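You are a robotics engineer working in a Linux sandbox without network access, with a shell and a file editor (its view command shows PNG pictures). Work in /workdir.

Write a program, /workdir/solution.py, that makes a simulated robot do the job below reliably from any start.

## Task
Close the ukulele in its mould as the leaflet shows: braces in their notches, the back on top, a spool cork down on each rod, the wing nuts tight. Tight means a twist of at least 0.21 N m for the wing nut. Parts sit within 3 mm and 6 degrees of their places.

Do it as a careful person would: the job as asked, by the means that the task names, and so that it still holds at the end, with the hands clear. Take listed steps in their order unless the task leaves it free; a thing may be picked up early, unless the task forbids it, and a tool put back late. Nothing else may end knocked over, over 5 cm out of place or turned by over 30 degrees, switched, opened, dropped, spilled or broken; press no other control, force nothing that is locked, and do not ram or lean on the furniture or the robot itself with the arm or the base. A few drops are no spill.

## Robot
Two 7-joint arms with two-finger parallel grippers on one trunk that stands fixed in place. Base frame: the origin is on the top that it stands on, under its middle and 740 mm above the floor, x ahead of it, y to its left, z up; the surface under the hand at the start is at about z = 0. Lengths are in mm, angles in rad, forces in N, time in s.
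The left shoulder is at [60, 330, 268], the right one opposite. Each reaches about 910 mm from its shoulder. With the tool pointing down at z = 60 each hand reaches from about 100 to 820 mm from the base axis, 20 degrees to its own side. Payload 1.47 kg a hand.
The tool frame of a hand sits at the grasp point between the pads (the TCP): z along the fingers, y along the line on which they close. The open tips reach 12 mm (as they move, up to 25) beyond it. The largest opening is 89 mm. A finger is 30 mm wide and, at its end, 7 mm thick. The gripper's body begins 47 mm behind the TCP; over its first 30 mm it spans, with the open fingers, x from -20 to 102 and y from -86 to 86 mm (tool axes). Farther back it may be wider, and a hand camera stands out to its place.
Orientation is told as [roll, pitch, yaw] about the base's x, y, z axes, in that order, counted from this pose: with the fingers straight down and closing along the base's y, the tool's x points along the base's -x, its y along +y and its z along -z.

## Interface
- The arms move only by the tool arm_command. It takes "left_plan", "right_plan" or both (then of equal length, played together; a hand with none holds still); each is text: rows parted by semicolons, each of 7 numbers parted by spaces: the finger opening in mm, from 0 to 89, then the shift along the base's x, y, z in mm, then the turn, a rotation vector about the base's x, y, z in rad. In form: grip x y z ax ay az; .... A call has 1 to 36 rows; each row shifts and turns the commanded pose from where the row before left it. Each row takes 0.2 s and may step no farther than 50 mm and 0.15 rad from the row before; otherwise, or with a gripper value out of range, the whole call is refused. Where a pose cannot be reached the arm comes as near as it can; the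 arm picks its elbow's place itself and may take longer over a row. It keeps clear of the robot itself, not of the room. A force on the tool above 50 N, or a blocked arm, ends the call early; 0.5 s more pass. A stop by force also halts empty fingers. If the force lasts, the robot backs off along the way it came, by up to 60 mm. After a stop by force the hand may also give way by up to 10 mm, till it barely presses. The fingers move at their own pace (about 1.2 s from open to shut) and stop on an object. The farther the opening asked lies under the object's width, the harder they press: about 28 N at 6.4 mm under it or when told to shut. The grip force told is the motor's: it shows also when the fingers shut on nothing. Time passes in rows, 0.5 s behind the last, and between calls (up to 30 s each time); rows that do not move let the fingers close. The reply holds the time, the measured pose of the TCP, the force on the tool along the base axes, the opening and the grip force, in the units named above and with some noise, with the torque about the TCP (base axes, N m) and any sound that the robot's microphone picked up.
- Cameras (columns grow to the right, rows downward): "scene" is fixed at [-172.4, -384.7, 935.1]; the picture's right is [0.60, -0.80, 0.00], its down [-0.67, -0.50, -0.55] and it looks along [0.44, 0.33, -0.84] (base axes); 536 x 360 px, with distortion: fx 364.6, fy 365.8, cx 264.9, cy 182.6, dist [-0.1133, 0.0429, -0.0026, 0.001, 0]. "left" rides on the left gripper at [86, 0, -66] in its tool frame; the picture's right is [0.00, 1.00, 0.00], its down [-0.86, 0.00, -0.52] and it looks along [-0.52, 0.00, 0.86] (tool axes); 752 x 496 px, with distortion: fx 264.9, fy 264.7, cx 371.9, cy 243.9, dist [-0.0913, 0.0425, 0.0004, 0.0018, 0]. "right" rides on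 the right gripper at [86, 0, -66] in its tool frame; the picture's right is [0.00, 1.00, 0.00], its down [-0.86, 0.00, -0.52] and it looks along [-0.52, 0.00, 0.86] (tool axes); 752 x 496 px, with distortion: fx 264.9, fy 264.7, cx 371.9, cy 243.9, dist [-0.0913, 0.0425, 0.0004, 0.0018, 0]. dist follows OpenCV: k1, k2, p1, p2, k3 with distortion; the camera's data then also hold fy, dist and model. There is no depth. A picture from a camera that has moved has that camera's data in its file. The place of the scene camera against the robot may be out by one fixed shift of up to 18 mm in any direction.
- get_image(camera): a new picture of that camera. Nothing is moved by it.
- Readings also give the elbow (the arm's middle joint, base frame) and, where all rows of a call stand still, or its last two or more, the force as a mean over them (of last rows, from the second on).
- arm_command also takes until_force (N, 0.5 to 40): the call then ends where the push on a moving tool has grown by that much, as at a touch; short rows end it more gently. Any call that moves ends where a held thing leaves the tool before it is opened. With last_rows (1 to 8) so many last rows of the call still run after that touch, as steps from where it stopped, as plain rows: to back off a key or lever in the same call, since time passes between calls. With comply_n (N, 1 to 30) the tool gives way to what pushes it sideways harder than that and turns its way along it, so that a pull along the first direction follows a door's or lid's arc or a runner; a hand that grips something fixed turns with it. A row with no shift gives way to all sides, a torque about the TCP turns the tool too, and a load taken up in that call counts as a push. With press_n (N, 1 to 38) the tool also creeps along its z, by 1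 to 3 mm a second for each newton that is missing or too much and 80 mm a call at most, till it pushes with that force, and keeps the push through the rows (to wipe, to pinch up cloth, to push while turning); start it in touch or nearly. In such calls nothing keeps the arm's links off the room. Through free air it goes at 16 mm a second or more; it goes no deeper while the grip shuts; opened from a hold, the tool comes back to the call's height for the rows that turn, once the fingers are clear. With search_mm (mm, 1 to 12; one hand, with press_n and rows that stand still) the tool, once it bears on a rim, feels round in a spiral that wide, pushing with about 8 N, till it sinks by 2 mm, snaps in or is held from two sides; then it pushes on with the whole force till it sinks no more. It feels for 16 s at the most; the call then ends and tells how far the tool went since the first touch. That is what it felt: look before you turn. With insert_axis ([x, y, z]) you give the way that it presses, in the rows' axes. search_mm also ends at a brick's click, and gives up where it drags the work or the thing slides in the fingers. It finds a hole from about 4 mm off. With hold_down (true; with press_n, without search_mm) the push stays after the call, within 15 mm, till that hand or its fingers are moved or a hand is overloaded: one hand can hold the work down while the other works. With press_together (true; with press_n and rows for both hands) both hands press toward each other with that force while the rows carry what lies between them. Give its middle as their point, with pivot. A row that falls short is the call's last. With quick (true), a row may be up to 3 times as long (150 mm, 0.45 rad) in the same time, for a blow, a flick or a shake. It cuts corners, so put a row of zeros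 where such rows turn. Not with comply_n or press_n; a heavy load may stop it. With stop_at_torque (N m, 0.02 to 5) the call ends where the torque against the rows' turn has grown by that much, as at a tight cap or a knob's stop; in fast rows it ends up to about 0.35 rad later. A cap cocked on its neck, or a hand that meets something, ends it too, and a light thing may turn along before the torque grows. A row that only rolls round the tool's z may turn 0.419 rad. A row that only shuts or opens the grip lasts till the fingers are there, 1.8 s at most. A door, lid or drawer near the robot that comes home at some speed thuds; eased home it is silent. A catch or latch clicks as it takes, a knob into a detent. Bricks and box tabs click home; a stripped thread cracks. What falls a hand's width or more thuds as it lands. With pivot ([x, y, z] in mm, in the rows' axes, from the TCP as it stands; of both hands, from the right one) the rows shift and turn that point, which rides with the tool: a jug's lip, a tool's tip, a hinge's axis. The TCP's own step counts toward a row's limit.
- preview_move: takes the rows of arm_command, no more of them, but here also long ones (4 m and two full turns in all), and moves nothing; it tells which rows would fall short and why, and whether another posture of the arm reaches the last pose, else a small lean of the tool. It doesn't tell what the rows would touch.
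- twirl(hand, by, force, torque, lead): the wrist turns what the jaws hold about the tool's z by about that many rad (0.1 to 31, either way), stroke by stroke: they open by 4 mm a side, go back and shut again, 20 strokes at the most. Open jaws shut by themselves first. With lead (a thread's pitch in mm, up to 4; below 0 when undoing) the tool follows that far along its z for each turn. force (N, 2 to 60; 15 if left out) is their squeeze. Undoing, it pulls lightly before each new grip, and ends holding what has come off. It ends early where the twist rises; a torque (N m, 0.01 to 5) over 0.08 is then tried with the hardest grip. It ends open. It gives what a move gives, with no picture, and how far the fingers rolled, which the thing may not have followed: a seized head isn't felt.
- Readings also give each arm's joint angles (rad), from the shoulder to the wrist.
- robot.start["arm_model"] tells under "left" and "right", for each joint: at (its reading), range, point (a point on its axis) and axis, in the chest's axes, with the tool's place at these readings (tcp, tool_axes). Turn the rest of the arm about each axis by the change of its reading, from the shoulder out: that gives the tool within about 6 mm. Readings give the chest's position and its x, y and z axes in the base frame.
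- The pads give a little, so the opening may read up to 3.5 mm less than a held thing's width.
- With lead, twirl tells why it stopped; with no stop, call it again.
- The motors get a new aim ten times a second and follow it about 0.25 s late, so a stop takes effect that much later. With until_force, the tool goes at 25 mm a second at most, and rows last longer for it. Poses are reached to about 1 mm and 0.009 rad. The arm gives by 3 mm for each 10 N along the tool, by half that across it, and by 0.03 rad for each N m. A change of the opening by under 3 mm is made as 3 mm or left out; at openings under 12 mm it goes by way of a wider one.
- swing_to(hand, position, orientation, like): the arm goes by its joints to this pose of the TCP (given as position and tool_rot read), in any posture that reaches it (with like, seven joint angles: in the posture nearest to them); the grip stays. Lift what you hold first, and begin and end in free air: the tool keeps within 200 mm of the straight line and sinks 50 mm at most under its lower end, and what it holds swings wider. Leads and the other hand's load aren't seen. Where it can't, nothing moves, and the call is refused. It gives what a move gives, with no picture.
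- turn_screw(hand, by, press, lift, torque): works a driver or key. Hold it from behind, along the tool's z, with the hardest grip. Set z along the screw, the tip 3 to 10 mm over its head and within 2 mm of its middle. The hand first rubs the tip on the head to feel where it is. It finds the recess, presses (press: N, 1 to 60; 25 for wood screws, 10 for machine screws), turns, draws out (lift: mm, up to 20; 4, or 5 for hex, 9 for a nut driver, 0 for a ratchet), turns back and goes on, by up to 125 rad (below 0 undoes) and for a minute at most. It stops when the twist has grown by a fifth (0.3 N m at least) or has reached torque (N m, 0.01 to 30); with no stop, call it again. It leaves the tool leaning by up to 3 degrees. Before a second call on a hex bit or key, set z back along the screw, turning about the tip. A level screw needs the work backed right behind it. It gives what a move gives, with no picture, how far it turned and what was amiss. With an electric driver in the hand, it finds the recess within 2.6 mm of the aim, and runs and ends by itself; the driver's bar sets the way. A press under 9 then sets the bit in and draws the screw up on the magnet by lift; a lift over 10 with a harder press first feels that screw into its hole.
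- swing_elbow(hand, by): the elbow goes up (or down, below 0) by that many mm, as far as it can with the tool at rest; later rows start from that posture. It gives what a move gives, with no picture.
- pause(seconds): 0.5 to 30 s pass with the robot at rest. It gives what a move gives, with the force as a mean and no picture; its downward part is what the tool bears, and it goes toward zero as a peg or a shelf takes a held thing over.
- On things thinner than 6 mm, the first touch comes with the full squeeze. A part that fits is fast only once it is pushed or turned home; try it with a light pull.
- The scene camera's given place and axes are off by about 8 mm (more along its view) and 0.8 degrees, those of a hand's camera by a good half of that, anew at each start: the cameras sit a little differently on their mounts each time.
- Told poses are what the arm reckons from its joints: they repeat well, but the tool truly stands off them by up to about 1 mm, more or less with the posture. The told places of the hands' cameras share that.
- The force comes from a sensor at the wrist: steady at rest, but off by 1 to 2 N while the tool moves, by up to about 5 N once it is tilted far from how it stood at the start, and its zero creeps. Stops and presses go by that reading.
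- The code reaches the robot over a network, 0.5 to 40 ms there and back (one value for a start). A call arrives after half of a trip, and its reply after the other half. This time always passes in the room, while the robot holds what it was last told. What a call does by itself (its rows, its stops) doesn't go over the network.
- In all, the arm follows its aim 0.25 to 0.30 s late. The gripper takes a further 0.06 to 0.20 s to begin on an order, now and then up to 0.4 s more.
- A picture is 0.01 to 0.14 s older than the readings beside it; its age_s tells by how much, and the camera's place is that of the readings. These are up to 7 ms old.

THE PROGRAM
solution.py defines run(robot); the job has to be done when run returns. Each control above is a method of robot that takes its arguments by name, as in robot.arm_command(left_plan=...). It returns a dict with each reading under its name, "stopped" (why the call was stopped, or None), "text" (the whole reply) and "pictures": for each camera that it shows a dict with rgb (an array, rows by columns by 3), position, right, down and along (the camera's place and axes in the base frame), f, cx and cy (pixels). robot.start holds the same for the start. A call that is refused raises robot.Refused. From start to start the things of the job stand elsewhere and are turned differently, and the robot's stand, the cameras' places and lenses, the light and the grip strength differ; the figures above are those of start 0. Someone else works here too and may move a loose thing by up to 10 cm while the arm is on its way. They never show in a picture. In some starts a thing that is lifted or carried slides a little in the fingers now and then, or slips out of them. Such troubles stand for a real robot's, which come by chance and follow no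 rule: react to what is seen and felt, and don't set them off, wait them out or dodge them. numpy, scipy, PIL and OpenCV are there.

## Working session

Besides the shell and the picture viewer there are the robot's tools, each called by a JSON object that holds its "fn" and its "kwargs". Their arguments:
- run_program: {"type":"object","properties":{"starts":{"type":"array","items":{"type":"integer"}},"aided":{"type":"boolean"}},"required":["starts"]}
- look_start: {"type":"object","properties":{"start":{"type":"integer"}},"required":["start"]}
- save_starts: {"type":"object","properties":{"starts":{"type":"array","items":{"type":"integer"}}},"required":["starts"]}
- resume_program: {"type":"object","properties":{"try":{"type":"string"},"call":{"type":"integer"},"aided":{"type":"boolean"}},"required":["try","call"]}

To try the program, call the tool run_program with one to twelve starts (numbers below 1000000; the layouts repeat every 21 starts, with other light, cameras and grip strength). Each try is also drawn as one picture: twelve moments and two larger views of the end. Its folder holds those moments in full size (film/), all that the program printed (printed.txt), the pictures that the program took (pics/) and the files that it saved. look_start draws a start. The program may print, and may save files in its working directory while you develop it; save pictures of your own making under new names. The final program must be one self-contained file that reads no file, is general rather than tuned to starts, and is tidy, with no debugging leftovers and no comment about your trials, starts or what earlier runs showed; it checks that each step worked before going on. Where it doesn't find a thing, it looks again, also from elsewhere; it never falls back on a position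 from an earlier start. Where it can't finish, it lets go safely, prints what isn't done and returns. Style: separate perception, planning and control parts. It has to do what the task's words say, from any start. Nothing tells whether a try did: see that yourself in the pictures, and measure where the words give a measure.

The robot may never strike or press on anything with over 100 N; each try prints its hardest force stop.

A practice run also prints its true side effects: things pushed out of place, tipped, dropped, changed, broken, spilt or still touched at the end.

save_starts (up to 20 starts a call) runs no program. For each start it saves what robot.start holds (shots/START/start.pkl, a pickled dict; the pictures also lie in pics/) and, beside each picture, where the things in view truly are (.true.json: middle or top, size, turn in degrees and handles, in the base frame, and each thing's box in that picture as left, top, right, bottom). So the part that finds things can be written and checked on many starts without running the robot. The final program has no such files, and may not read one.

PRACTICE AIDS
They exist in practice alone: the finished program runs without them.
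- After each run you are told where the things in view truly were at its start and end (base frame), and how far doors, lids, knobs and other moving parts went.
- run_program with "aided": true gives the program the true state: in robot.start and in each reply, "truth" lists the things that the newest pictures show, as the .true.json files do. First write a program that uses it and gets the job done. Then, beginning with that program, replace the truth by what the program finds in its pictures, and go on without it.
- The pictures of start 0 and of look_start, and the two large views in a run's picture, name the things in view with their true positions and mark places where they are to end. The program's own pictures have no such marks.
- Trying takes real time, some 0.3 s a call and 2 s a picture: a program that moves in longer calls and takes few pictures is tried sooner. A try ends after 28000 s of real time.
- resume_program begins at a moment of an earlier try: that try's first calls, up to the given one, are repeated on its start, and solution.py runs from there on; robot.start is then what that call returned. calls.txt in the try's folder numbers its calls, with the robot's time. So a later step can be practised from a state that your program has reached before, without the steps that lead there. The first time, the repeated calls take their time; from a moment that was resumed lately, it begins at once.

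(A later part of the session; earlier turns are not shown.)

View /workdir/v/a.png

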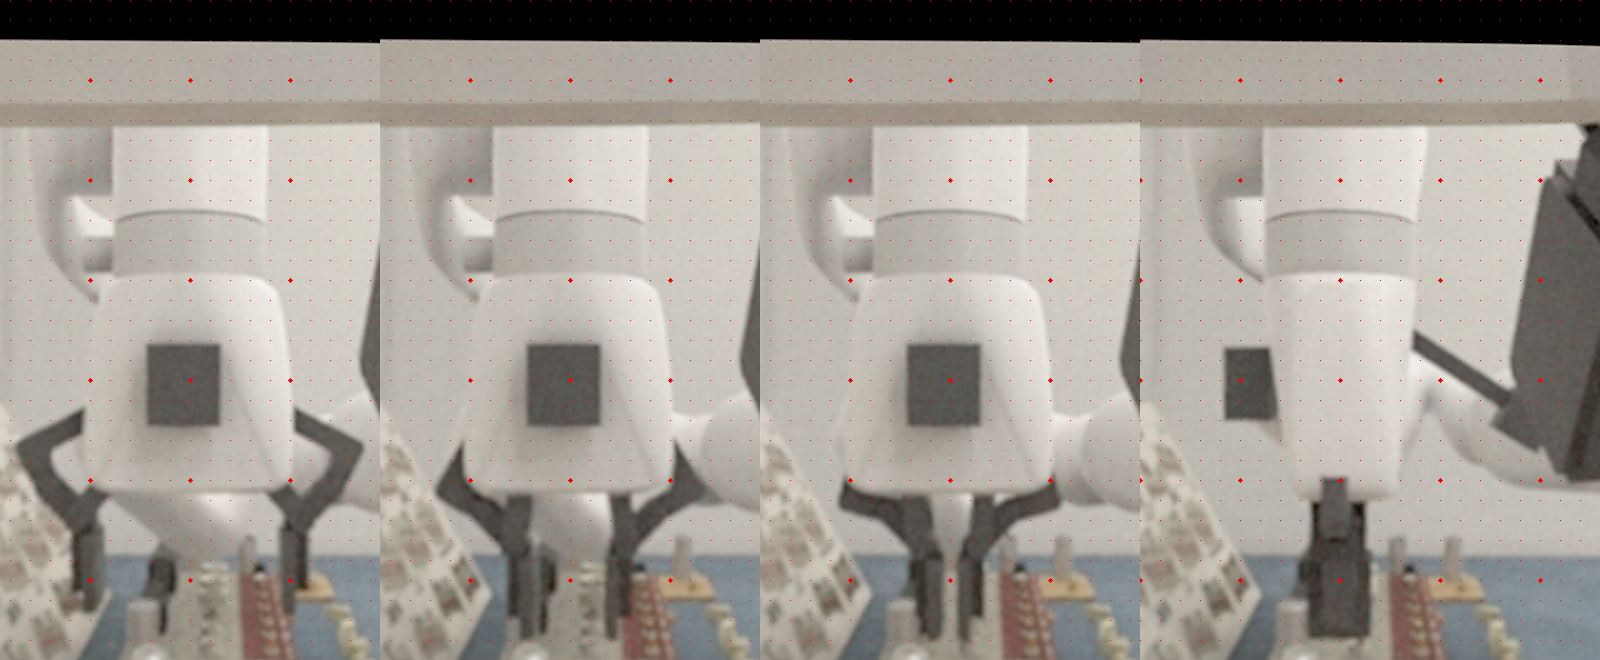

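```bash
cd /workdir; mkdir -p src; cat > src/10_head.py <<'E'
"""Close the ukulele in its mould: braces, back, clamp spools, wing nuts.

Lengths are in mm and angles in rad. A pose is a 4 x 4 matrix in the robot's base frame.
The file has five parts: geometry, models, perception, planning and control.
"""
import itertools
import math
from dataclasses import dataclass, field

import cv2
import numpy as np
from scipy.sparse.csgraph import dijkstra
from scipy.spatial.transform import Rotation

# ======================================================================================
# Geometry
# ======================================================================================

X, Y, Z = np.eye(3)
POINTING_DOWN = np.diag([-1.0, 1.0, -1.0, 1.0])


def dot(a, b):
    return (a * b).sum(-1)


def norm(v):
    return np.linalg.norm(v, axis=-1)


def unit(v):
    return v / np.maximum(norm(v), 1e-9)[..., None]


def wrap(angle, period=2 * math.pi):
    return (angle + period / 2) % period - period / 2


def spin(axis, angle):
    """Rotation matrices about one unit axis, for an array of angles."""
    x, y, z = axis
    k = np.array([[0, -z, y], [z, 0, -x], [-y, x, 0.0]])
    angle = np.asarray(angle, float)[..., None, None]
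    return np.eye(3) + np.sin(angle) * k + (1 - np.cos(angle)) * (k @ k)


def rotate(R, v):
    return (R @ np.asarray(v, float)[..., None])[..., 0]


def transposed(R):
    return np.swapaxes(R, -1, -2)


def angle_about(axis, a, b):
    """The turn about the axis that brings a toward b."""
    return np.arctan2(dot(np.cross(a, b), axis), dot(a, b) - dot(a, axis) * dot(b, axis))


def triad(a, b):
    """Axes with the first one along a and the second one toward b."""
    a, c = unit(a), unit(np.cross(a, b))
    return np.stack([a, np.cross(c, a), c], -1)


def pose(position=(0, 0, 0), R=np.eye(3)):
    T = np.eye(4)
    T[:3, :3], T[:3, 3] = R, position
    return T


def shift(x=0.0, y=0.0, z=0.0):
    return pose((x, y, z))


def turn(axis, angle):
    return pose(R=spin(axis, angle))


def twist(values):
    """The pose for a shift and a rotation vector."""
    return pose(values[:3], cv2.Rodrigues(np.array(values[3:], float))[0])


def inverse(T):
    return pose(-T[:3, :3].T @ T[:3, 3], T[:3, :3].T)


def carry(T, points):
    return np.asarray(points, float) @ T[:3, :3].T + T[:3, 3]


def place(T):
    return T[:3, 3]


def heading(T):
    return math.atan2(T[1, 0], T[0, 0])


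def difference(A, B):
    """The shift and the rotation vector, in base axes, that lead from pose A to pose B."""
    return place(B) - place(A), Rotation.from_matrix(B[:3, :3] @ A[:3, :3].T).as_rotvec()


def tool_pose(position, yaw=0.0, pitch=0.0, roll=0.0):
    """The tool pointing down, then rolled, pitched (camera upward) and turned."""
    return pose(position) @ turn(Z, yaw) @ turn(Y, pitch) @ turn(X, roll) @ POINTING_DOWN


def circle(radius, z=0.0, count=24):
    a = np.arange(count) * 2 * math.pi / count
    return np.stack([radius * np.cos(a), radius * np.sin(a), np.full(count, float(z))], -1)


def corners(xs, ys, zs):
    return np.array(list(itertools.product(xs, ys, zs)), float)


E
cat > src/20_robot.py <<'E'
# ======================================================================================
# Models: the robot
# ======================================================================================

# Balls that cover the right arm with all joints at zero: link, place from the shoulder, radius.
ARM_BALLS = np.array([
    (0, 0, 0, -250, 62), (0, 0, 0, -205, 56), (0, 0, 0, -160, 52), (0, 0, 0, -110, 52),
    (1, 0, 0, -55, 52), (1, 0, 0, 0, 55), (1, 0, 45, 0, 52),
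    (2, 0, 85, 0, 50), (2, 0, 85, 55, 45), (2, 0, 60, 105, 45), (2, 0, 10, 145, 48),
    (3, 0, 0, 200, 48), (3, 20, 0, 250, 48), (3, 52, 0, 293, 50), (3, 52, -40, 293, 48),
    (4, 52, -75, 293, 45), (4, 15, -75, 340, 42), (4, -20, -45, 385, 42), (4, -25, 0, 425, 45),
    (5, -25, 0, 480, 42), (5, -25, -20, 530, 42), (5, -25, -55, 580, 36), (5, -25, -60, 635, 40),
    (6, -25, 0, 635, 42), (6, -65, 0, 635, 42), (6, -101, 0, 635, 44), (6, -101, 0, 690, 40)], float)
CAMERA_POST = np.array([(0, 0, z, 48) for z in range(20, 120, 30)]
                       + [(0, 0, z, 36) for z in range(140, 900, 35)], float)
CAMERA_IN_TOOL = pose((86, 0, -66), np.array([[0, 1, 0], [-0.856, 0, -0.517], [-0.517, 0, 0.856]]).T)
FULLY_OPEN = 88.0


def finger_reach(opening):
    """How far the finger tips stand beyond the TCP: they swing on parallel links."""
    return 12 + math.sqrt(55 ** 2 - (35.465 - (88.9 - opening) / 2) ** 2) - 42.04


def finger_box(opening, side):
    """The corners of one finger's blade in the tool frame."""
    tip, inner = finger_reach(opening), opening / 2
    return np.vstack([corners((-15, 15), (inner, inner + 7), (tip,)),
                      corners((-15, 15), (inner, inner + 12), (tip - 42,))]) * (1, side, 1)


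def tool_balls(opening):
    """Balls (x, y, z, radius) that cover the gripper and its camera, in the tool frame."""
    tip, inner = finger_reach(opening), opening / 2
    half = [(x, inner + y, tip, 0) for x in (-15, -5, 5, 15) for y in (0, 7)]
    half += [(x, inner + r, tip - back, r) for x in (-11, 0, 11) for back, r in ((11, 4.5), (23, 5.5), (35, 6))]
    half += [(0, inner + 10, tip - 50, 17), (0, inner + 24, tip - 60, 12), (0, inner + 37, tip - 70, 12)]
    half += [(x, y, -57, 14) for x in (-15, 15) for y in (13, 38)]
    half += [(0, 24, -80, 33), (0, 18, -110, 38), (0, 8, -140, 41), (-44, 6, -92, 17), (-44, 6, -112, 17),
             (87, 8, -73, 20), (96, 8, -82, 20)]
    half = np.array(half, float)
    return np.vstack([half, half * (1, -1, 1, 1), [(0, 0, -175, 39), (58, 0, -108, 16)]])


class Arm:
    """Forward and inverse kinematics of one arm, and the balls that cover it."""

    def __init__(self, model, chest, mirrored):
        self.limits = np.array(model['range'])
        self.axes = unit(rotate(chest[:3, :3], model['axis']))
        self.points = carry(chest, model['point'])
        links = self.links(-np.array(model['at']))
        self.tool = links[7] @ chest @ pose(model['tcp'], np.array(model['tool_axes']).T)
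        self.axes = rotate(links[1:, :3, :3], self.axes)
        self.points = rotate(links[1:, :3, :3], self.points) + links[1:, :3, 3]
        self.ball_links = ARM_BALLS[:, 0].astype(int)
        self.ball_places = ARM_BALLS[:, 1:4] * (1, -1 if mirrored else 1, 1) + self.points[0]

    def links(self, q):
        """How the foot and the seven links are displaced at the joint angles q."""
        q = np.asarray(q, float)
        T = np.tile(np.eye(4), q.shape[:-1] + (8, 1, 1))
        for j in range(7):
            R = spin(self.axes[j], q[..., j])
            T[..., j + 1, :3, :3], T[..., j + 1, :3, 3] = R, self.points[j] - rotate(R, self.points[j])
            T[..., j + 1, :, :] = T[..., j, :, :] @ T[..., j + 1, :, :]
        return T

    def forward(self, q):
        return self.links(q)[..., 7, :, :] @ self.tool

    def balls(self, q):
        """The middles of the arm's balls and the tool's pose at the joint angles q."""
        links = self.links(q)
        T = links[..., self.ball_links, :, :]
        return rotate(T[..., :3, :3], self.ball_places) + T[..., :3, 3], links[..., 7, :, :] @ self.tool

    def postures(self, T, step=0.04, margin=0.13):
        """All joint angles that reach the pose T, in closed form for each angle of the last joint."""
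        ax, pt = self.axes, self.points
        q7 = np.arange(self.limits[6, 0] + margin, self.limits[6, 1] - margin, step)
        last = T @ inverse(self.tool)
        R7 = last[:3, :3]
        R6 = R7 @ spin(ax[6], -q7)
        reach = carry(last, pt[6]) + R6 @ (pt[4] - pt[6]) - pt[0]
        upper, fore = pt[0] - pt[3], pt[4] - pt[3]
        bend = (upper @ upper + fore @ fore - dot(reach, reach)) / (2 * norm(upper) * norm(fore))
        found = []
        with np.errstate(invalid='ignore', divide='ignore'):
            q4 = (angle_about(ax[3], fore, upper) - np.arccos(bend) + 1.0) % (2 * math.pi) - 1.0
            R4 = spin(ax[3], q4)
            reach0, forearm0, wrist, a = R4 @ fore - upper, R4 @ ax[4], R6 @ ax[5], unit(reach)
            along, slant = dot(unit(reach0), forearm0), dot(a, wrist)
            b = unit(wrist - slant[:, None] * a)
            across = -along * slant / np.sqrt(1 - slant ** 2)
            rest = np.sqrt(1 - along ** 2 - across ** 2)
            for side in (1, -1):
                forearm = along[:, None] * a + across[:, None] * b + side * rest[:, None] * np.cross(a, b)
                R3 = triad(reach, forearm) @ transposed(triad(reach0, forearm0))
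                q5 = angle_about(ax[4], ax[5], rotate(transposed(R3 @ R4), wrist))
                q6 = angle_about(ax[5], ax[6], rotate(transposed(R3 @ R4 @ spin(ax[4], q5)), R7 @ ax[6]))
                for lean in (1, -1):
                    q2 = lean * np.arccos(np.clip(dot(R3 @ ax[2], ax[2]), -1, 1))
                    q1 = angle_about(ax[0], spin(ax[1], q2) @ ax[2], R3 @ ax[2])
                    q3 = angle_about(ax[2], ax[1], rotate(transposed(spin(ax[0], q1) @ spin(ax[1], q2)), R3 @ ax[1]))
                    found.append(np.stack([q1, q2, q3, q4, q5, q6, q7], -1))
            q = np.concatenate(found)
            return q[((q > self.limits[:, 0] + margin) & (q < self.limits[:, 1] - margin)).all(1)]


E
python3 - <<'E'
import pickle
st=pickle.load(open('/workdir/shots/0/start.pkl','rb'))
print([k for k in st]); print(st['chest position'],st['chest axes'])
for n in (5,12,17):
    st=pickle.load(open(f'/workdir/shots/{n}/start.pkl','rb'));print(st['chest position'],st['chest axes'],st['left_joint angles'],st['right_joint angles'])
E
grep -E "^(turn|back|go|swing)" runs/008_start0/printed.txt | cut -c1-220 | head -30
```

```text
['stopped', 'text', 'time', 'left_position', 'left_tool_rot', 'left_contact_force', 'left_ft_torque', 'left_opening', 'left_finger_force', 'left_joint angles', 'left_elbow', 'right_position', 'right_tool_rot', 'right_contact_force', 'right_ft_torque', 'right_opening', 'right_finger_force', 'right_joint angles', 'right_elbow', 'chest position', 'chest axes', 'pictures', 'arm_model']
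[0.0, 0.1, 268.0] [[1.0, 0.0004, 0.0], [-0.0004, 1.0, 0.0], [0.0, 0.0, 1.0]]
[-0.1, 0.2, 268.0] [[1.0, 0.0, 0.0], [0.0, 1.0, 0.0], [0.0, 0.0, 1.0]] [-0.621, -0.375, 0.072, 2.196, 0.026, 1.319, 2.581] [0.576, 0.201, 0.166, 1.625, -0.035, 1.318, -2.395]
[-0.0, 0.0, 268.1] [[1.0, 0.0004, 0.0], [-0.0004, 1.0, 0.0], [0.0, 0.0, 1.0]] [-1.527, -0.269, -0.021, 2.107, -0.005, 1.3, 1.597] [0.901, -0.044, 0.079, 1.644, 0.003, 1.539, -2.164]
[-0.0, -0.0, 267.8] [[1.0, 0.0004, 0.0], [-0.0004, 1.0, 0.0], [0.0, 0.0, 1.0]] [-1.515, -0.265, -0.031, 2.014, -0.009, 1.393, 1.599] [0.756, 0.093, 0.108, 1.55, -0.01, 1.499, -2.276]
swing right [448, -150, 170] [448.3, -149.7, 170.4] [ 0.3  -0.07  0.13  2.29  0.01  0.92  0.43] [ 0.41 -0.07  0.02  2.29  0.    0.92  0.43] t 3.1 None
swing right [448, -150, 170] [448.7, -150.1, 170.0] [ 0.47 -0.07 -0.04  2.29 -0.    0.92 -1.13] [ 0.45 -0.07 -0.02  2.29 -0.    0.92 -1.13] t 2.5 None
go right [ 448.  -150.    33.7] -> [ 447.5 -150.1   33.8] err 0.5 0.003 F [-0.5, 0.1, 0.0] open 21.6 0.0 None
go right [308.4 -41.1 137. ] -> [308.  -40.5 137.6] err 0.9 0.005 F [-0.9, -0.3, -0.1] open 2.9 25.8 None
go right [308.4 -41.1 118. ] -> [308.1 -40.1 130.6] err 12.6 0.005 F [-0.4, 0.5, -0.1] open 2.9 24.7 stopped in row 5 (right hand): the force on the tool changed by as much as was asked; the commanded pose now lies on th
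turn0 t 433.8 [308.1, -40.2, 130.1] 2.967 F [1.9, 1.7, 1.8] T [0.04, -0.06, 0.01] o 3.1 25.1 q7 0.965  None
back t 438.2 [308.0, -40.4, 129.4] -0.173 F [-0.2, 1.9, 0.9] T [0.08, -0.12, 0.01] o 2.9 25.4 q7 -2.138  None
turn1 t 440.5 [308.1, -40.5, 128.6] 2.963 F [1.8, 1.9, 2.0] T [0.08, -0.01, 0.02] o 3.1 25.4 q7 0.962  None
back t 444.9 [308.6, -40.6, 128.6] -0.174 F [0.2, 2.6, 1.0] T [0.07, -0.1, -0.04] o 3.1 25.5 q7 -2.138  None
turn2 t 448.0 [307.6, -40.4, 128.1] 2.962 F [-1.7, 2.4, 2.9] T [0.05, -0.13, 0.02] o 3.1 25.0 q7 0.963  None
back t 453.1 [308.5, -40.6, 128.3] -0.173 F [-0.1, 1.9, 2.0] T [0.01, -0.16, -0.01] o 2.9 25.4 q7 -2.14  None
turn3 t 456.8 [307.9, -40.2, 127.7] 2.969 F [-1.8, 1.9, 3.4] T [0.06, -0.1, 0.03] o 3.1 25.3 q7 0.955  None
back t 461.7 [308.5, -40.4, 127.9] -0.171 F [0.0, 1.1, 2.5] T [0.06, -0.11, -0.01] o 2.9 25.0 q7 -2.142  None
turn4 t 465.9 [307.8, -40.4, 127.0] 2.961 F [-2.5, 0.7, 5.7] T [0.05, -0.08, 0.02] o 3.1 25.2 q7 0.962  None
back t 470.7 [308.6, -40.4, 127.0] -0.171 F [-0.8, 0.2, 3.1] T [0.0, -0.11, -0.05] o 2.9 25.3 q7 -2.142  None
turn5 t 473.3 [307.6, -40.3, 126.5] 2.971 F [-3.6, -0.2, 5.1] T [0.01, -0.11, 0.02] o 3.1 25.6 q7 0.949  None
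back t 478.2 [308.2, -40.5, 126.7] -0.171 F [-0.9, -0.4, 3.3] T [0.06, -0.14, -0.01] o 2.9 25.3 q7 -2.142  None
turn6 t 481.2 [308.0, -40.4, 126.2] 2.974 F [-3.5, -0.3, 5.6] T [0.01, -0.07, 0.02] o 3.1 25.3 q7 0.953  None
back t 486.0 [308.1, -40.6, 124.1] -0.173 F [-0.3, 2.8, 0.1] T [0.04, -0.13, -0.01] o 13.7 28.1 q7 -2.142  None
turn7 t 489.0 [307.3, -40.2, 126.3] 2.972 F [-4.3, -0.1, 7.9] T [-0.01, -0.04, 0.02] o 3.1 24.9 q7 0.953  None
back t 493.8 [308.3, -40.3, 123.3] -0.171 F [-0.1, 2.6, 0.1] T [0.04, -0.1, 0.0] o 13.7 28.0 q7 -2.145  None
turn8 t 496.8 [308.2, -40.3, 122.8] 2.962 F [1.6, 1.9, 0.0] T [0.0, -0.14, -0.01] o 13.7 27.8 q7 0.969  None
back t 501.0 [307.8, -40.3, 122.4] -0.169 F [-0.1, 1.3, -0.1] T [0.07, -0.08, 0.01] o 13.7 27.0 q7 -2.143  None
turn9 t 503.6 [308.1, -40.4, 121.9] 2.969 F [1.4, 2.1, 0.0] T [0.08, -0.12, 0.0] o 13.7 27.4 q7 0.96  None
back t 507.9 [308.2, -40.6, 121.7] -0.169 F [0.1, 2.6, -0.3] T [0.05, -0.09, -0.01] o 13.7 28.5 q7 -2.142  None
turn10 t 511.3 [308.0, -40.5, 121.2] 2.967 F [-1.9, 2.4, -0.2] T [0.01, -0.09, 0.01] o 13.7 27.0 q7 0.96  None
back t 515.7 [308.1, -40.6, 121.2] -0.171 F [-0.7, 2.1, -0.2] T [0.03, -0.16, 0.01] o 13.7 28.0 q7 -2.149  None
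turn11 t 518.6 [308.2, -40.4, 120.4] 2.991 F [-0.1, 1.2, 0.0] T [-0.01, -0.11, -0.09] o 13.7 27.7 q7 0.941 stopped in row 8 (right hand): the torque grew by the amount asked; the commanded pose is  None
```

```bash
cd /workdir; cat > src/60_space.py <<'E'
# ======================================================================================
# Planning: free space and arm motions
# ======================================================================================

LEVELS = np.array([5, 9, 15, 20, 28, 38, 50, 62, 73, 84, 98, 112, 130, 155, 180, 205, 235, 275], float)


class Space:
    """Distances to the things on the bench, from a map of their heights."""

    def __init__(self, grid, heights):
        self.grid = grid
        self.sideways = np.stack([
            np.maximum(cv2.distanceTransform((heights <= below).astype(np.uint8), cv2.DIST_L2, 5).clip(0, 500) - 0.5, 0)
            for below in np.r_[0, LEVELS[:-1]]], -1) * grid.step

    def clearance(self, points):
        above = np.maximum(points[..., 2:] - LEVELS, 0)
        return np.sqrt((self.sideways[self.grid.cell(points)] ** 2 + above ** 2).min(-1))


def ball_gaps(a, a_radii, b, b_radii):
    """The narrowest gap between two sets of balls."""
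    squares = dot(a, a)[..., :, None] + dot(b, b)[..., None, :] - 2 * a @ transposed(b)
    return (np.sqrt(np.maximum(squares, 0)) - a_radii[:, None] - b_radii).min((-1, -2))


class Mover:
    """Plans collision-free motions for one arm while the other one stands still."""

    ARM_MARGIN = 10.0
    SWING_MARGIN = 22.0
    JOINT_WEIGHTS = np.array([1.0, 1.0, 1.0, 0.8, 0.6, 0.6, 0.3])

    def __init__(self, arm, space, other_balls):
        self.arm, self.space = arm, space
        self.others = np.vstack([CAMERA_POST, other_balls])

    def tool_gap(self, T, balls):
        """The gap between balls that ride on the tool and the things on the bench."""
        points = balls[:, :3] @ transposed(T[..., :3, :3]) + T[..., None, :3, 3]
        return (self.space.clearance(points) - balls[:, 3]).min(-1)

    def arm_gap(self, q, balls):
        """The gap between the arm's links and the bench, and between the robot's parts."""
        middles, T = self.arm.balls(q)
        radii, link = ARM_BALLS[:, 3], self.arm.ball_links
        tool = balls[:, :3] @ transposed(T[..., :3, :3]) + T[..., None, :3, 3]
        moving, low, high = link > 1, link <= 2, link >= 5
        everything = np.concatenate([middles[..., moving, :], tool], -2)
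        front = np.concatenate([middles[..., high, :], tool], -2)
        return np.min([
            (np.minimum(self.space.clearance(middles[..., moving, :]), middles[..., moving, 2]) - radii[moving]).min(-1),
            ball_gaps(everything, np.r_[radii[moving], balls[:, 3]], self.others[:, :3], self.others[:, 3]),
            ball_gaps(front, np.r_[radii[high], balls[:, 3]], middles[..., low, :], radii[low]),
            ball_gaps(tool, balls[:, 3], middles[..., link == 3, :], radii[link == 3]),
            ball_gaps(tool, balls[:, 3], middles[..., link == 5, :], radii[link == 5]) + 15], 0)

    def gap(self, q, balls):
        return np.minimum(self.arm_gap(q, balls), self.tool_gap(self.arm.forward(q), balls))

    def awkwardness(self, q):
        """Low for postures with the elbow up, the wrist unflipped and the joints off their limits."""
        elbow = self.arm.balls(q)[0][..., 13, 2]
        room = np.minimum(q - self.arm.limits[:, 0], self.arm.limits[:, 1] - q)
        return (0.6 * abs(q[..., 2]) + 0.5 * abs(q[..., 4]) + (565 - elbow) / 250
                + 3 * np.maximum(0.4 - room, 0).sum(-1))

    def postures(self, poses, balls, roll=0.0):
        """The postures at the first pose from which the arm can follow all poses, best first.

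        At the last pose the wrist must also be free to roll on by the given angle."""
        q = cost = None
        for T in reversed(poses):
            options = self.arm.postures(T)
            if q is None and roll:
                options = options[abs(options[:, 6] + roll) < self.arm.limits[6, 1] - 0.25]
            own = self.awkwardness(options) / len(poses)
            if q is not None and len(options):
                jumps = abs(options[:, None] - q).max(-1)
                own = own + np.where(jumps < 0.6, cost + 0.5 * jumps, np.inf).min(1)
            best = np.argsort(own)[:60]
            best = best[np.isfinite(own[best])]
            if not len(best):
                return np.zeros((0, 7)), np.zeros(0)
            gap = self.arm_gap(options[best], balls)
            keep = gap > self.ARM_MARGIN
            q, cost = options[best][keep], (own[best] + np.maximum(30 - gap, 0) / 30)[keep]
            if not len(q):
                break
        order = np.argsort(cost)
        return q[order], cost[order]

    def swing_is_free(self, q0, q1, balls, margin):
        share = np.linspace(0, 1, 3 + int(norm((q1 - q0) * self.JOINT_WEIGHTS) / 0.04))[:, None]
        q = q0 + share * (q1 - q0)
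        path = self.arm.forward(q)[:, :3, 3]
        off_line = norm(path - path[0] - share * (path[-1] - path[0])).max()
        sink = min(path[0, 2], path[-1, 2]) - path[:, 2].min()
        if off_line > 170 or sink > 35:
            return False
        return bool((self.gap(q[1:-1:4], balls) > margin).all() and (self.gap(q[1:-1], balls) > margin).all())

    def route(self, q0, q1, balls, rng, direct=True):
        """Postures that lead from q0 to q1 by swings of the joints, or None (a lazy road map)."""
        margin = min(self.SWING_MARGIN, self.gap(np.array([q0, q1]), balls).min() - 2)
        if direct and self.swing_is_free(q0, q1, balls, margin):
            return [q1]
        for spread in (0.15, 0.35, 0.7, 1.0):
            share = np.clip(rng.random((250, 1)) + spread * rng.normal(size=(250, 7)) / 2, 0, 1)
            q = q0 + share * (q1 - q0) + spread * rng.normal(size=(250, 7)) * (0.7, 1, 0.7, 1, 0.7, 1, 0.3)
            q = np.clip(q, self.arm.limits[:, 0] + 0.2, self.arm.limits[:, 1] - 0.2)
            q = np.vstack([q0, q1, q[(self.gap(q, balls) > self.SWING_MARGIN + 10) & (abs(q[:, 5]) > 0.15)]])
            lengths = norm((q[:, None] - q) * self.JOINT_WEIGHTS) ** 1.5 + 1.0
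            lengths[0, 1] = lengths[1, 0] = np.inf
            proven = set()
            for _ in range(250):
                before = dijkstra(lengths, indices=1, return_predecessors=True)[1]
                if before[0] < 0:
                    break
                path = [0]
                while path[-1] != 1:
                    path.append(before[path[-1]])
                for a, b in zip(path, path[1:]):
                    if (a, b) not in proven and not self.swing_is_free(q[a], q[b], balls, margin):
                        lengths[a, b] = lengths[b, a] = np.inf
                        break
                    proven.add((a, b))
                else:
                    return list(q[path[1:]])
        return None


E
cat > src/35_grid.py <<'E'
class Grid:
    """A regular grid over a rectangle of the bench."""

    def __init__(self, low, high, step):
        self.low, self.step = np.array(low, float), step
        xs, ys = (np.arange(a, b + step / 2, step) for a, b in zip(low, high))
        self.xy = np.stack(np.meshgrid(xs, ys, indexing='ij'), -1)
        self.shape = self.xy.shape[:2]

    def at(self, z):
        return np.dstack([self.xy, np.broadcast_to(z, self.shape)])

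    def cell(self, points):
        index = np.rint((np.asarray(points)[..., :2] - self.low) / self.step).astype(int)
        return index[..., 0].clip(0, self.shape[0] - 1), index[..., 1].clip(0, self.shape[1] - 1)


E
cat > dev/rec.py <<'E'
# ---- development recorder (not part of the final program) ----
import pickle as _pk, time as _tm, traceback as _tb
class _Rec:
    def __init__(s, robot):
        s._r = robot; s.Refused = robot.Refused; s.start = dict(robot.start); s.log = []
        if 'arm_model' not in s.start: s.start.update(_pk.loads(_AM))
        s.log.append(('start', {}, s._slim(s.start), _tm.time()))
    def _slim(s, r):
        r = dict(r)
        if r.get('pictures'): r['pictures'] = {k: {**{a: b for a, b in v.items() if a != 'rgb'}, 'sum': int(v['rgb'].sum())} for k, v in r['pictures'].items()}
        return r
    def __getattr__(s, name):
        def call(**kw):
            try: r = getattr(s._r, name)(**kw)
            except s.Refused as e:
                s.log.append((name, kw, {'refused': str(e)}, _tm.time())); raise
            s.log.append((name, kw, s._slim(r), _tm.time())); return r
        return call
    def note(s, **kw): s.log.append(('note', kw, {}, _tm.time()))
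_run = run
def run(robot):
    rec = _Rec(robot)
    try: _run(rec)
    except Exception: print(_tb.format_exc())
    finally: _pk.dump(rec.log, open('log.pkl', 'wb')); print('real s', round(_tm.time() - rec.log[0][3]), 'cpu', round(_tm.process_time()))
E
python3 - <<'E'
import pickle
st=pickle.load(open('/workdir/shots/0/start.pkl','rb'))
open('/workdir/dev/am2.py','w').write('_AM=%r\n'%pickle.dumps({'arm_model':st['arm_model']}))
E
cat > dev/x1.py <<'E'
def run(robot):
    st=robot.start; last=dict(st); rng=np.random.default_rng(0)
    chest=pose((0,0,268))
    arms={h:Arm(st['arm_model'][h],chest,h=='left') for h in('left','right')}
    back=[t for t in st['truth'] if t['name']=='ukulele back']
    grid=Grid((-200,-800),(800,1100),5)
    H=np.full(grid.shape,150.); H[grid.xy[...,0]>490]=275
    space=Space(grid,H); balls=tool_balls(88)
    def q(h): return np.array(last[h+'_joint angles'])
    def mover(h):
        o='left' if h=='right' else 'right'; m,T=arms[o].balls(q(o))
        return Mover(arms[h],space,np.vstack([np.c_[m,ARM_BALLS[:,3]],np.c_[carry(T,balls[:,:3]),balls[:,3]]]))
    def go(h,Ts):
        M=mover(h); best=None
        for k,T in enumerate(Ts):
            if M.tool_gap(T,balls)<22: continue
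            Q,c=M.postures([T],balls)
            if len(Q):
                c=c+.15*k+.15*norm((Q-q(h))*M.JOINT_WEIGHTS); i=c.argmin()
                if best is None or c[i]<best[0]: best=c[i],Q[i]
        if best is None or best[0]>3: print('no posture',h,place(Ts[0])); return False
        for attempt in range(3):
            r=M.route(q(h),best[1],balls,rng,direct=attempt==0)
            if r is None: print('no route',h); return False
            try:
                for v in r:
                    T=arms[h].forward(v); t=last['time']
                    last.update(robot.swing_to(hand=h,position=place(T).tolist(),orientation=Rotation.from_matrix((T@POINTING_DOWN)[:3,:3]).as_euler('xyz').tolist(),like=v.tolist()))
                    if last['stopped'] or abs(q(h)-v).max()>.15 or len(r)>1: print('swing',h,len(r),v.round(2),q(h).round(2),round(last['time']-t,1),last['stopped'])
                return True
            except robot.Refused as e: print('refused',h,v.round(2),e)
    def view(cam,yaw,pitch):
        T=tool_pose((0,0,0),yaw,pitch); return pose(np.array(cam)-carry(T,place(CAMERA_IN_TOOL)))@T
    def park(h):
        s=1 if h=='left' else -1
        go(h,[tool_pose((200,s*620,400),s*1.1)])
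    r=lambda a:'88 0 0 %.1f 0 0 0'%a
    last.update(robot.arm_command(left_plan='; '.join([r(max(0,350-last['left_position'][2])/2)]*2),right_plan='; '.join([r(max(0,350-last['right_position'][2])/2)]*2)))
    m=back[0]['centre'][1]-240 if back else 540
    D=math.radians
    park('left')
    for h in('right','left'):
        s=1 if h=='left' else -1; n=0
        for dy in(-400,-200,0,200,380):
            y=m+dy
            if (y>60)!=(h=='left'): continue
            for x in((190,400,590) if n%2==0 else (590,400,190)):
                base=math.atan2(y-s*330,x-60); n+=1
                yaws=[0,.5,-.5,1,-1,1.57,-1.57] if x>300 else [D(a) for a in((90,-90,0,45,-45,180) if n%2 else(-90,90,0,-45,45,180))]
                if go(h,[view((x,y,430),a,p) for a in yaws for p in(D(15),0)]):
                    robot.note(tag='survey'); robot.get_image(camera=h)
        for a in(0,90,-90,180):
            c=np.array([330,m,0])+(-60*np.array([math.cos(D(a)),math.sin(D(a)),0]))+[0,0,290]
            if go(h,[view(c,D(a),0)]): robot.note(tag='calib'); robot.get_image(camera=h)
        park(h)
    robot.note(tag='scene'); robot.get_image(camera='scene')
    print('time',last['time'])
E
cat src/10_head.py src/20_robot.py src/35_grid.py src/60_space.py dev/x1.py dev/am2.py dev/rec.py > solution.py
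cat > dev/fake.py <<'E'
import pickle,sys,json,numpy as np,importlib.util
spec=importlib.util.spec_from_file_location('sol','solution.py'); S=importlib.util.module_from_spec(spec); sys.modules['sol']=S; spec.loader.exec_module(S)
class F:
    class Refused(Exception): pass
    def __init__(s,n):
        s.start=pickle.load(open(f'shots/{n}/start.pkl','rb')); s.start['truth']=sum([json.load(open(f'shots/{n}/pics/000_{c}.true.json'))['things'] for c in('scene','left','right')],[])
        s.st={k:v for k,v in s.start.items() if k!='pictures'}; s.n=0
    def swing_to(s,hand,position,orientation,like): s.st[hand+'_joint angles']=like; return dict(s.st)
    def arm_command(s,**k): return dict(s.st)
    def get_image(s,camera): s.n+=1; return {}
for n in map(int,sys.argv[1:]):
    f=F(n); S.run(f); print(n,f.n)
E
python3 dev/fake.py 0 5 14 15; rm log.pkl
```

```text
no posture left [200. 620. 400.]
no posture right [ 190.         -246.01243592  343.99045759]
no posture right [ 465.98756408 -312.          343.99045759]
no posture right [ 655.98756408 -312.          343.99045759]
no posture right [ 655.98756408 -112.          343.99045759]
no posture right [ 465.98756408 -112.          343.99045759]
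no posture right [ 190.         -177.98756408  343.99045759]
no posture right [356.  88. 224.]
no posture right [330. 114. 224.]
no posture right [330.  62. 224.]
no posture right [304.  88. 224.]
no posture right [ 200. -620.  400.]
no posture left [190.         153.98756408 343.99045759]
no posture left [465.98756408  88.         343.99045759]
no posture left [655.98756408  88.         343.99045759]
no posture left [655.98756408 288.         343.99045759]
no posture left [465.98756408 288.         343.99045759]
no posture left [190.         222.01243592 343.99045759]
no posture left [190.         533.98756408 343.99045759]
no posture left [465.98756408 468.         343.99045759]
no posture left [655.98756408 468.         343.99045759]
no posture left [356.  88. 224.]
no posture left [330. 114. 224.]
no posture left [330.  62. 224.]
no posture left [304.  88. 224.]
no posture left [200. 620. 400.]
time 0.0
real s 1 cpu 2
0 1
no posture left [200. 620. 400.]
no posture right [190.          33.98756408 343.99045759]
no posture right [465.98756408 -32.         343.99045759]
no posture right [655.98756408 -32.         343.99045759]
no posture right [356. 368. 224.]
no posture right [330. 394. 224.]
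no posture right [330. 342. 224.]
no posture right [304. 368. 224.]
no posture right [ 200. -620.  400.]
no posture left [190.         233.98756408 343.99045759]
no posture left [465.98756408 168.         343.99045759]
no posture left [655.98756408 168.         343.99045759]
no posture left [655.98756408 368.         343.99045759]
no posture left [465.98756408 368.         343.99045759]
no posture left [190.         302.01243592 343.99045759]
no posture left [190.         633.98756408 343.99045759]
no posture left [465.98756408 568.         343.99045759]
no posture left [655.98756408 568.         343.99045759]
no posture left [655.98756408 748.         343.99045759]
no posture left [465.98756408 748.         343.99045759]
no posture left [190.         682.01243592 343.99045759]
no posture left [356. 368. 224.]
no posture left [330. 394. 224.]
no posture left [330. 342. 224.]
no posture left [304. 368. 224.]
no posture left [200. 620. 400.]
time 0.0
real s 1 cpu 3
5 1
no posture left [200. 620. 400.]
no posture right [356. 518. 224.]
no posture right [330. 544. 224.]
no posture right [330. 492. 224.]
no posture right [304. 518. 224.]
no posture right [ 200. -620.  400.]
no posture left [190.         183.98756408 343.99045759]
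no posture left [465.98756408 118.         343.99045759]
no posture left [655.98756408 118.         343.99045759]
no posture left [655.98756408 318.         343.99045759]
no posture left [465.98756408 318.         343.99045759]
no posture left [190.         252.01243592 343.99045759]
no posture left [190.         583.98756408 343.99045759]
no posture left [465.98756408 518.         343.99045759]
no posture left [655.98756408 518.         343.99045759]
no posture left [655.98756408 718.         343.99045759]
no posture left [465.98756408 718.         343.99045759]
no posture left [190.         652.01243592 343.99045759]
no posture left [190.         963.98756408 343.99045759]
no posture left [465.98756408 898.         343.99045759]
no posture left [655.98756408 898.         343.99045759]
no posture left [356. 518. 224.]
no posture left [330. 544. 224.]
no posture left [330. 492. 224.]
no posture left [304. 518. 224.]
no posture left [200. 620. 400.]
time 0.0
real s 1 cpu 4
14 1
no posture left [200. 620. 400.]
no posture right [ 190.         -316.01243592  343.99045759]
no posture right [ 465.98756408 -382.          343.99045759]
no posture right [ 655.98756408 -382.          343.99045759]
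no posture right [ 655.98756408 -182.          343.99045759]
no posture right [ 465.98756408 -182.          343.99045759]
no posture right [ 190.         -247.98756408  343.99045759]
no posture right [190.          83.98756408 343.99045759]
no posture right [465.98756408  18.         343.99045759]
no posture right [655.98756408  18.         343.99045759]
no posture right [356.  18. 224.]
no posture right [330.  44. 224.]
no posture right [330.  -8. 224.]
no posture right [304.  18. 224.]
no posture right [ 200. -620.  400.]
no posture left [190.         283.98756408 343.99045759]
no posture left [465.98756408 218.         343.99045759]
no posture left [655.98756408 218.         343.99045759]
no posture left [655.98756408 398.         343.99045759]
no posture left [465.98756408 398.         343.99045759]
no posture left [190.         332.01243592 343.99045759]
no posture left [356.  18. 224.]
no posture left [330.  44. 224.]
no posture left [330.  -8. 224.]
no posture left [304.  18. 224.]
no posture left [200. 620. 400.]
time 0.0
real s 1 cpu 5
15 1
```

```bash
cd /workdir; cat > dev/t1.py <<'E'
import sys,pickle; sys.path.insert(0,'.')
from solution import *
np.set_printoptions(precision=1,suppress=True,linewidth=150)
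st=pickle.load(open('shots/0/start.pkl','rb'))
A=Arm(st['arm_model']['right'],pose((0,0,268)),False); q=np.array(st['right_joint angles'])
m,T=A.balls(q); print(T); b=tool_balls(88); tool=carry(T,b[:,:3]); link=A.ball_links; r=ARM_BALLS[:,3]
for l in range(7): print(l,ball_gaps(tool,b[:,3],m[link==l],r[link==l]),ball_gaps(m[link>=5],r[link>=5],m[link==l],r[link==l]))
print(carry(inverse(T),m[link>=5])); print(len(A.postures(T)),len(b))
E
python3 dev/t1.py
```

```text
[[  -1.     0.     0.   413.1]
 [   0.     1.     0.  -207.9]
 [  -0.     0.    -1.   312.7]
 [   0.     0.     0.     1. ]]
0 457.5469003116246 -70.16337978238414
1 288.4360373803544 -247.64617989223888
2 174.87309513124154 -393.22491711008945
3 62.25623494719616 -576.3112310218069
4 -162.66163197820538 -849.9999948142755
5 -553.1737245599863 -1270.0
6 -711.6202442800313 -1380.0
[[ 172.4 -152.5 -266.6]
 [ 122.  -134.6 -260.3]
 [  61.7 -128.  -253.9]
 [  17.5  -95.5 -246.9]
 [  56.9  -50.3 -247.4]
 [  27.   -23.8 -247.4]
 [   0.     0.1 -247.4]
 [   0.     0.1 -192.4]]
147 64
```

```bash
cd /workdir; sed -i 's/ARM_BALLS\[:, 3\]/ARM_BALLS[:, 4]/' src/60_space.py; sed -i 's/ARM_BALLS\[:,3\]/ARM_BALLS[:,4]/' dev/x1.py dev/t1.py; cat src/10_head.py src/20_robot.py src/35_grid.py src/60_space.py dev/x1.py dev/am2.py dev/rec.py > solution.py; python3 dev/t1.py | head -12; python3 dev/fake.py 0 5 14 15 17 12 19; rm log.pkl
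```

```text
[[  -1.     0.     0.   413.1]
 [   0.     1.     0.  -207.9]
 [  -0.     0.    -1.   312.7]
 [   0.     0.     0.     1. ]]
0 295.5469003116246 365.1809847811951
1 233.43603738035438 263.96603132317426
2 271.87309513124154 193.05775028378133
3 289.3780862461122 110.95769993454519
4 217.33836802179462 -31.999994814275503
5 41.8262754400136 -84.0
6 -61.62024428003131 -88.0
[[ 172.4 -152.5 -266.6]
swing right 2 [ 0.63 -0.42 -0.43  2.05 -0.29  1.29 -0.91] [ 0.63 -0.42 -0.43  2.05 -0.29  1.29 -0.91] 0.0 None
swing right 2 [ 0.02 -0.75 -0.68  1.98 -0.45  1.77 -2.64] [ 0.02 -0.75 -0.68  1.98 -0.45  1.77 -2.64] 0.0 None
swing left 2 [ 0.43  0.02  0.08  1.57 -0.06  1.65 -0.07] [ 0.43  0.02  0.08  1.57 -0.06  1.65 -0.07] 0.0 None
swing left 2 [ 0.73 -0.29 -0.04  2.35 -0.01  1.08 -2.44] [ 0.73 -0.29 -0.04  2.35 -0.01  1.08 -2.44] 0.0 None
time 0.0
real s 1 cpu 2
0 24
no posture right [356. 368. 224.]
no posture right [330. 394. 224.]
no posture right [330. 342. 224.]
no posture right [304. 368. 224.]
time 0.0
real s 1 cpu 3
5 20
no posture right [356. 518. 224.]
no posture right [330. 544. 224.]
no posture right [330. 492. 224.]
no posture right [304. 518. 224.]
swing left 2 [-0.68 -0.48  0.42  2.02  0.15  1.79  2.63] [-0.68 -0.48  0.42  2.02  0.15  1.79  2.63] 0.0 None
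swing left 2 [ 0.73 -0.4   0.38  2.05  0.02  1.7   2.64] [ 0.73 -0.4   0.38  2.05  0.02  1.7   2.64] 0.0 None
no posture left [655.98756408 898.         343.99045759]
time 0.0
real s 1 cpu 4
14 19
swing right 2 [ 0.57  0.17  0.11  1.58  0.14  1.38 -1.76] [ 0.57  0.17  0.11  1.58  0.14  1.38 -1.76] 0.0 None
swing right 2 [ 0.6  -0.04  0.26  2.09  0.01  1.08 -2.28] [ 0.6  -0.04  0.26  2.09  0.01  1.08 -2.28] 0.0 None
swing right 2 [ 0.47 -0.39 -0.32  2.2  -0.26  1.49 -0.75] [ 0.47 -0.39 -0.32  2.2  -0.26  1.49 -0.75] 0.0 None
swing right 2 [ 0.02 -0.75 -0.68  1.98 -0.45  1.77 -2.64] [ 0.02 -0.75 -0.68  1.98 -0.45  1.77 -2.64] 0.0 None
swing left 2 [ 0.42 -0.44 -0.46  2.21 -0.22  1.55 -0.84] [ 0.42 -0.44 -0.46  2.21 -0.22  1.55 -0.84] 0.0 None
swing left 2 [ 0.02 -0.75 -0.68  1.98 -0.45  1.77 -2.64] [ 0.02 -0.75 -0.68  1.98 -0.45  1.77 -2.64] 0.0 None
time 0.0
real s 1 cpu 5
15 24
no posture right [356. 543. 224.]
no posture right [330. 569. 224.]
no posture right [330. 517. 224.]
no posture right [304. 543. 224.]
swing right 2 [ 0.41 -0.32 -0.33  1.67 -0.27  1.57 -2.39] [ 0.41 -0.32 -0.33  1.67 -0.27  1.57 -2.39] 0.0 None
swing right 2 [ 0.02 -0.75 -0.68  1.98 -0.45  1.77 -2.64] [ 0.02 -0.75 -0.68  1.98 -0.45  1.77 -2.64] 0.0 None
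no posture left [655.98756408 923.         343.99045759]
time 0.0
real s 1 cpu 6
17 19
no posture right [356. 381. 224.]
no posture right [330. 407. 224.]
no posture right [330. 355. 224.]
no posture right [304. 381. 224.]
time 0.0
real s 1 cpu 7
12 20
swing right 2 [ 0.57 -0.23 -0.29  1.84 -0.21  1.7  -0.96] [ 0.57 -0.23 -0.29  1.84 -0.21  1.7  -0.96] 0.0 None
swing right 2 [ 0.02 -0.75 -0.68  1.98 -0.45  1.77 -2.64] [ 0.02 -0.75 -0.68  1.98 -0.45  1.77 -2.64] 0.0 None
swing left 2 [ 0.17 -0.09  0.04  1.6   0.03  1.33 -1.01] [ 0.17 -0.09  0.04  1.6   0.03  1.33 -1.01] 0.0 None
swing left 2 [ 0.56 -0.48 -0.1   2.51 -0.05  1.12 -2.64] [ 0.56 -0.48 -0.1   2.51 -0.05  1.12 -2.64] 0.0 None
time 0.0
real s 1 cpu 8
19 24
```

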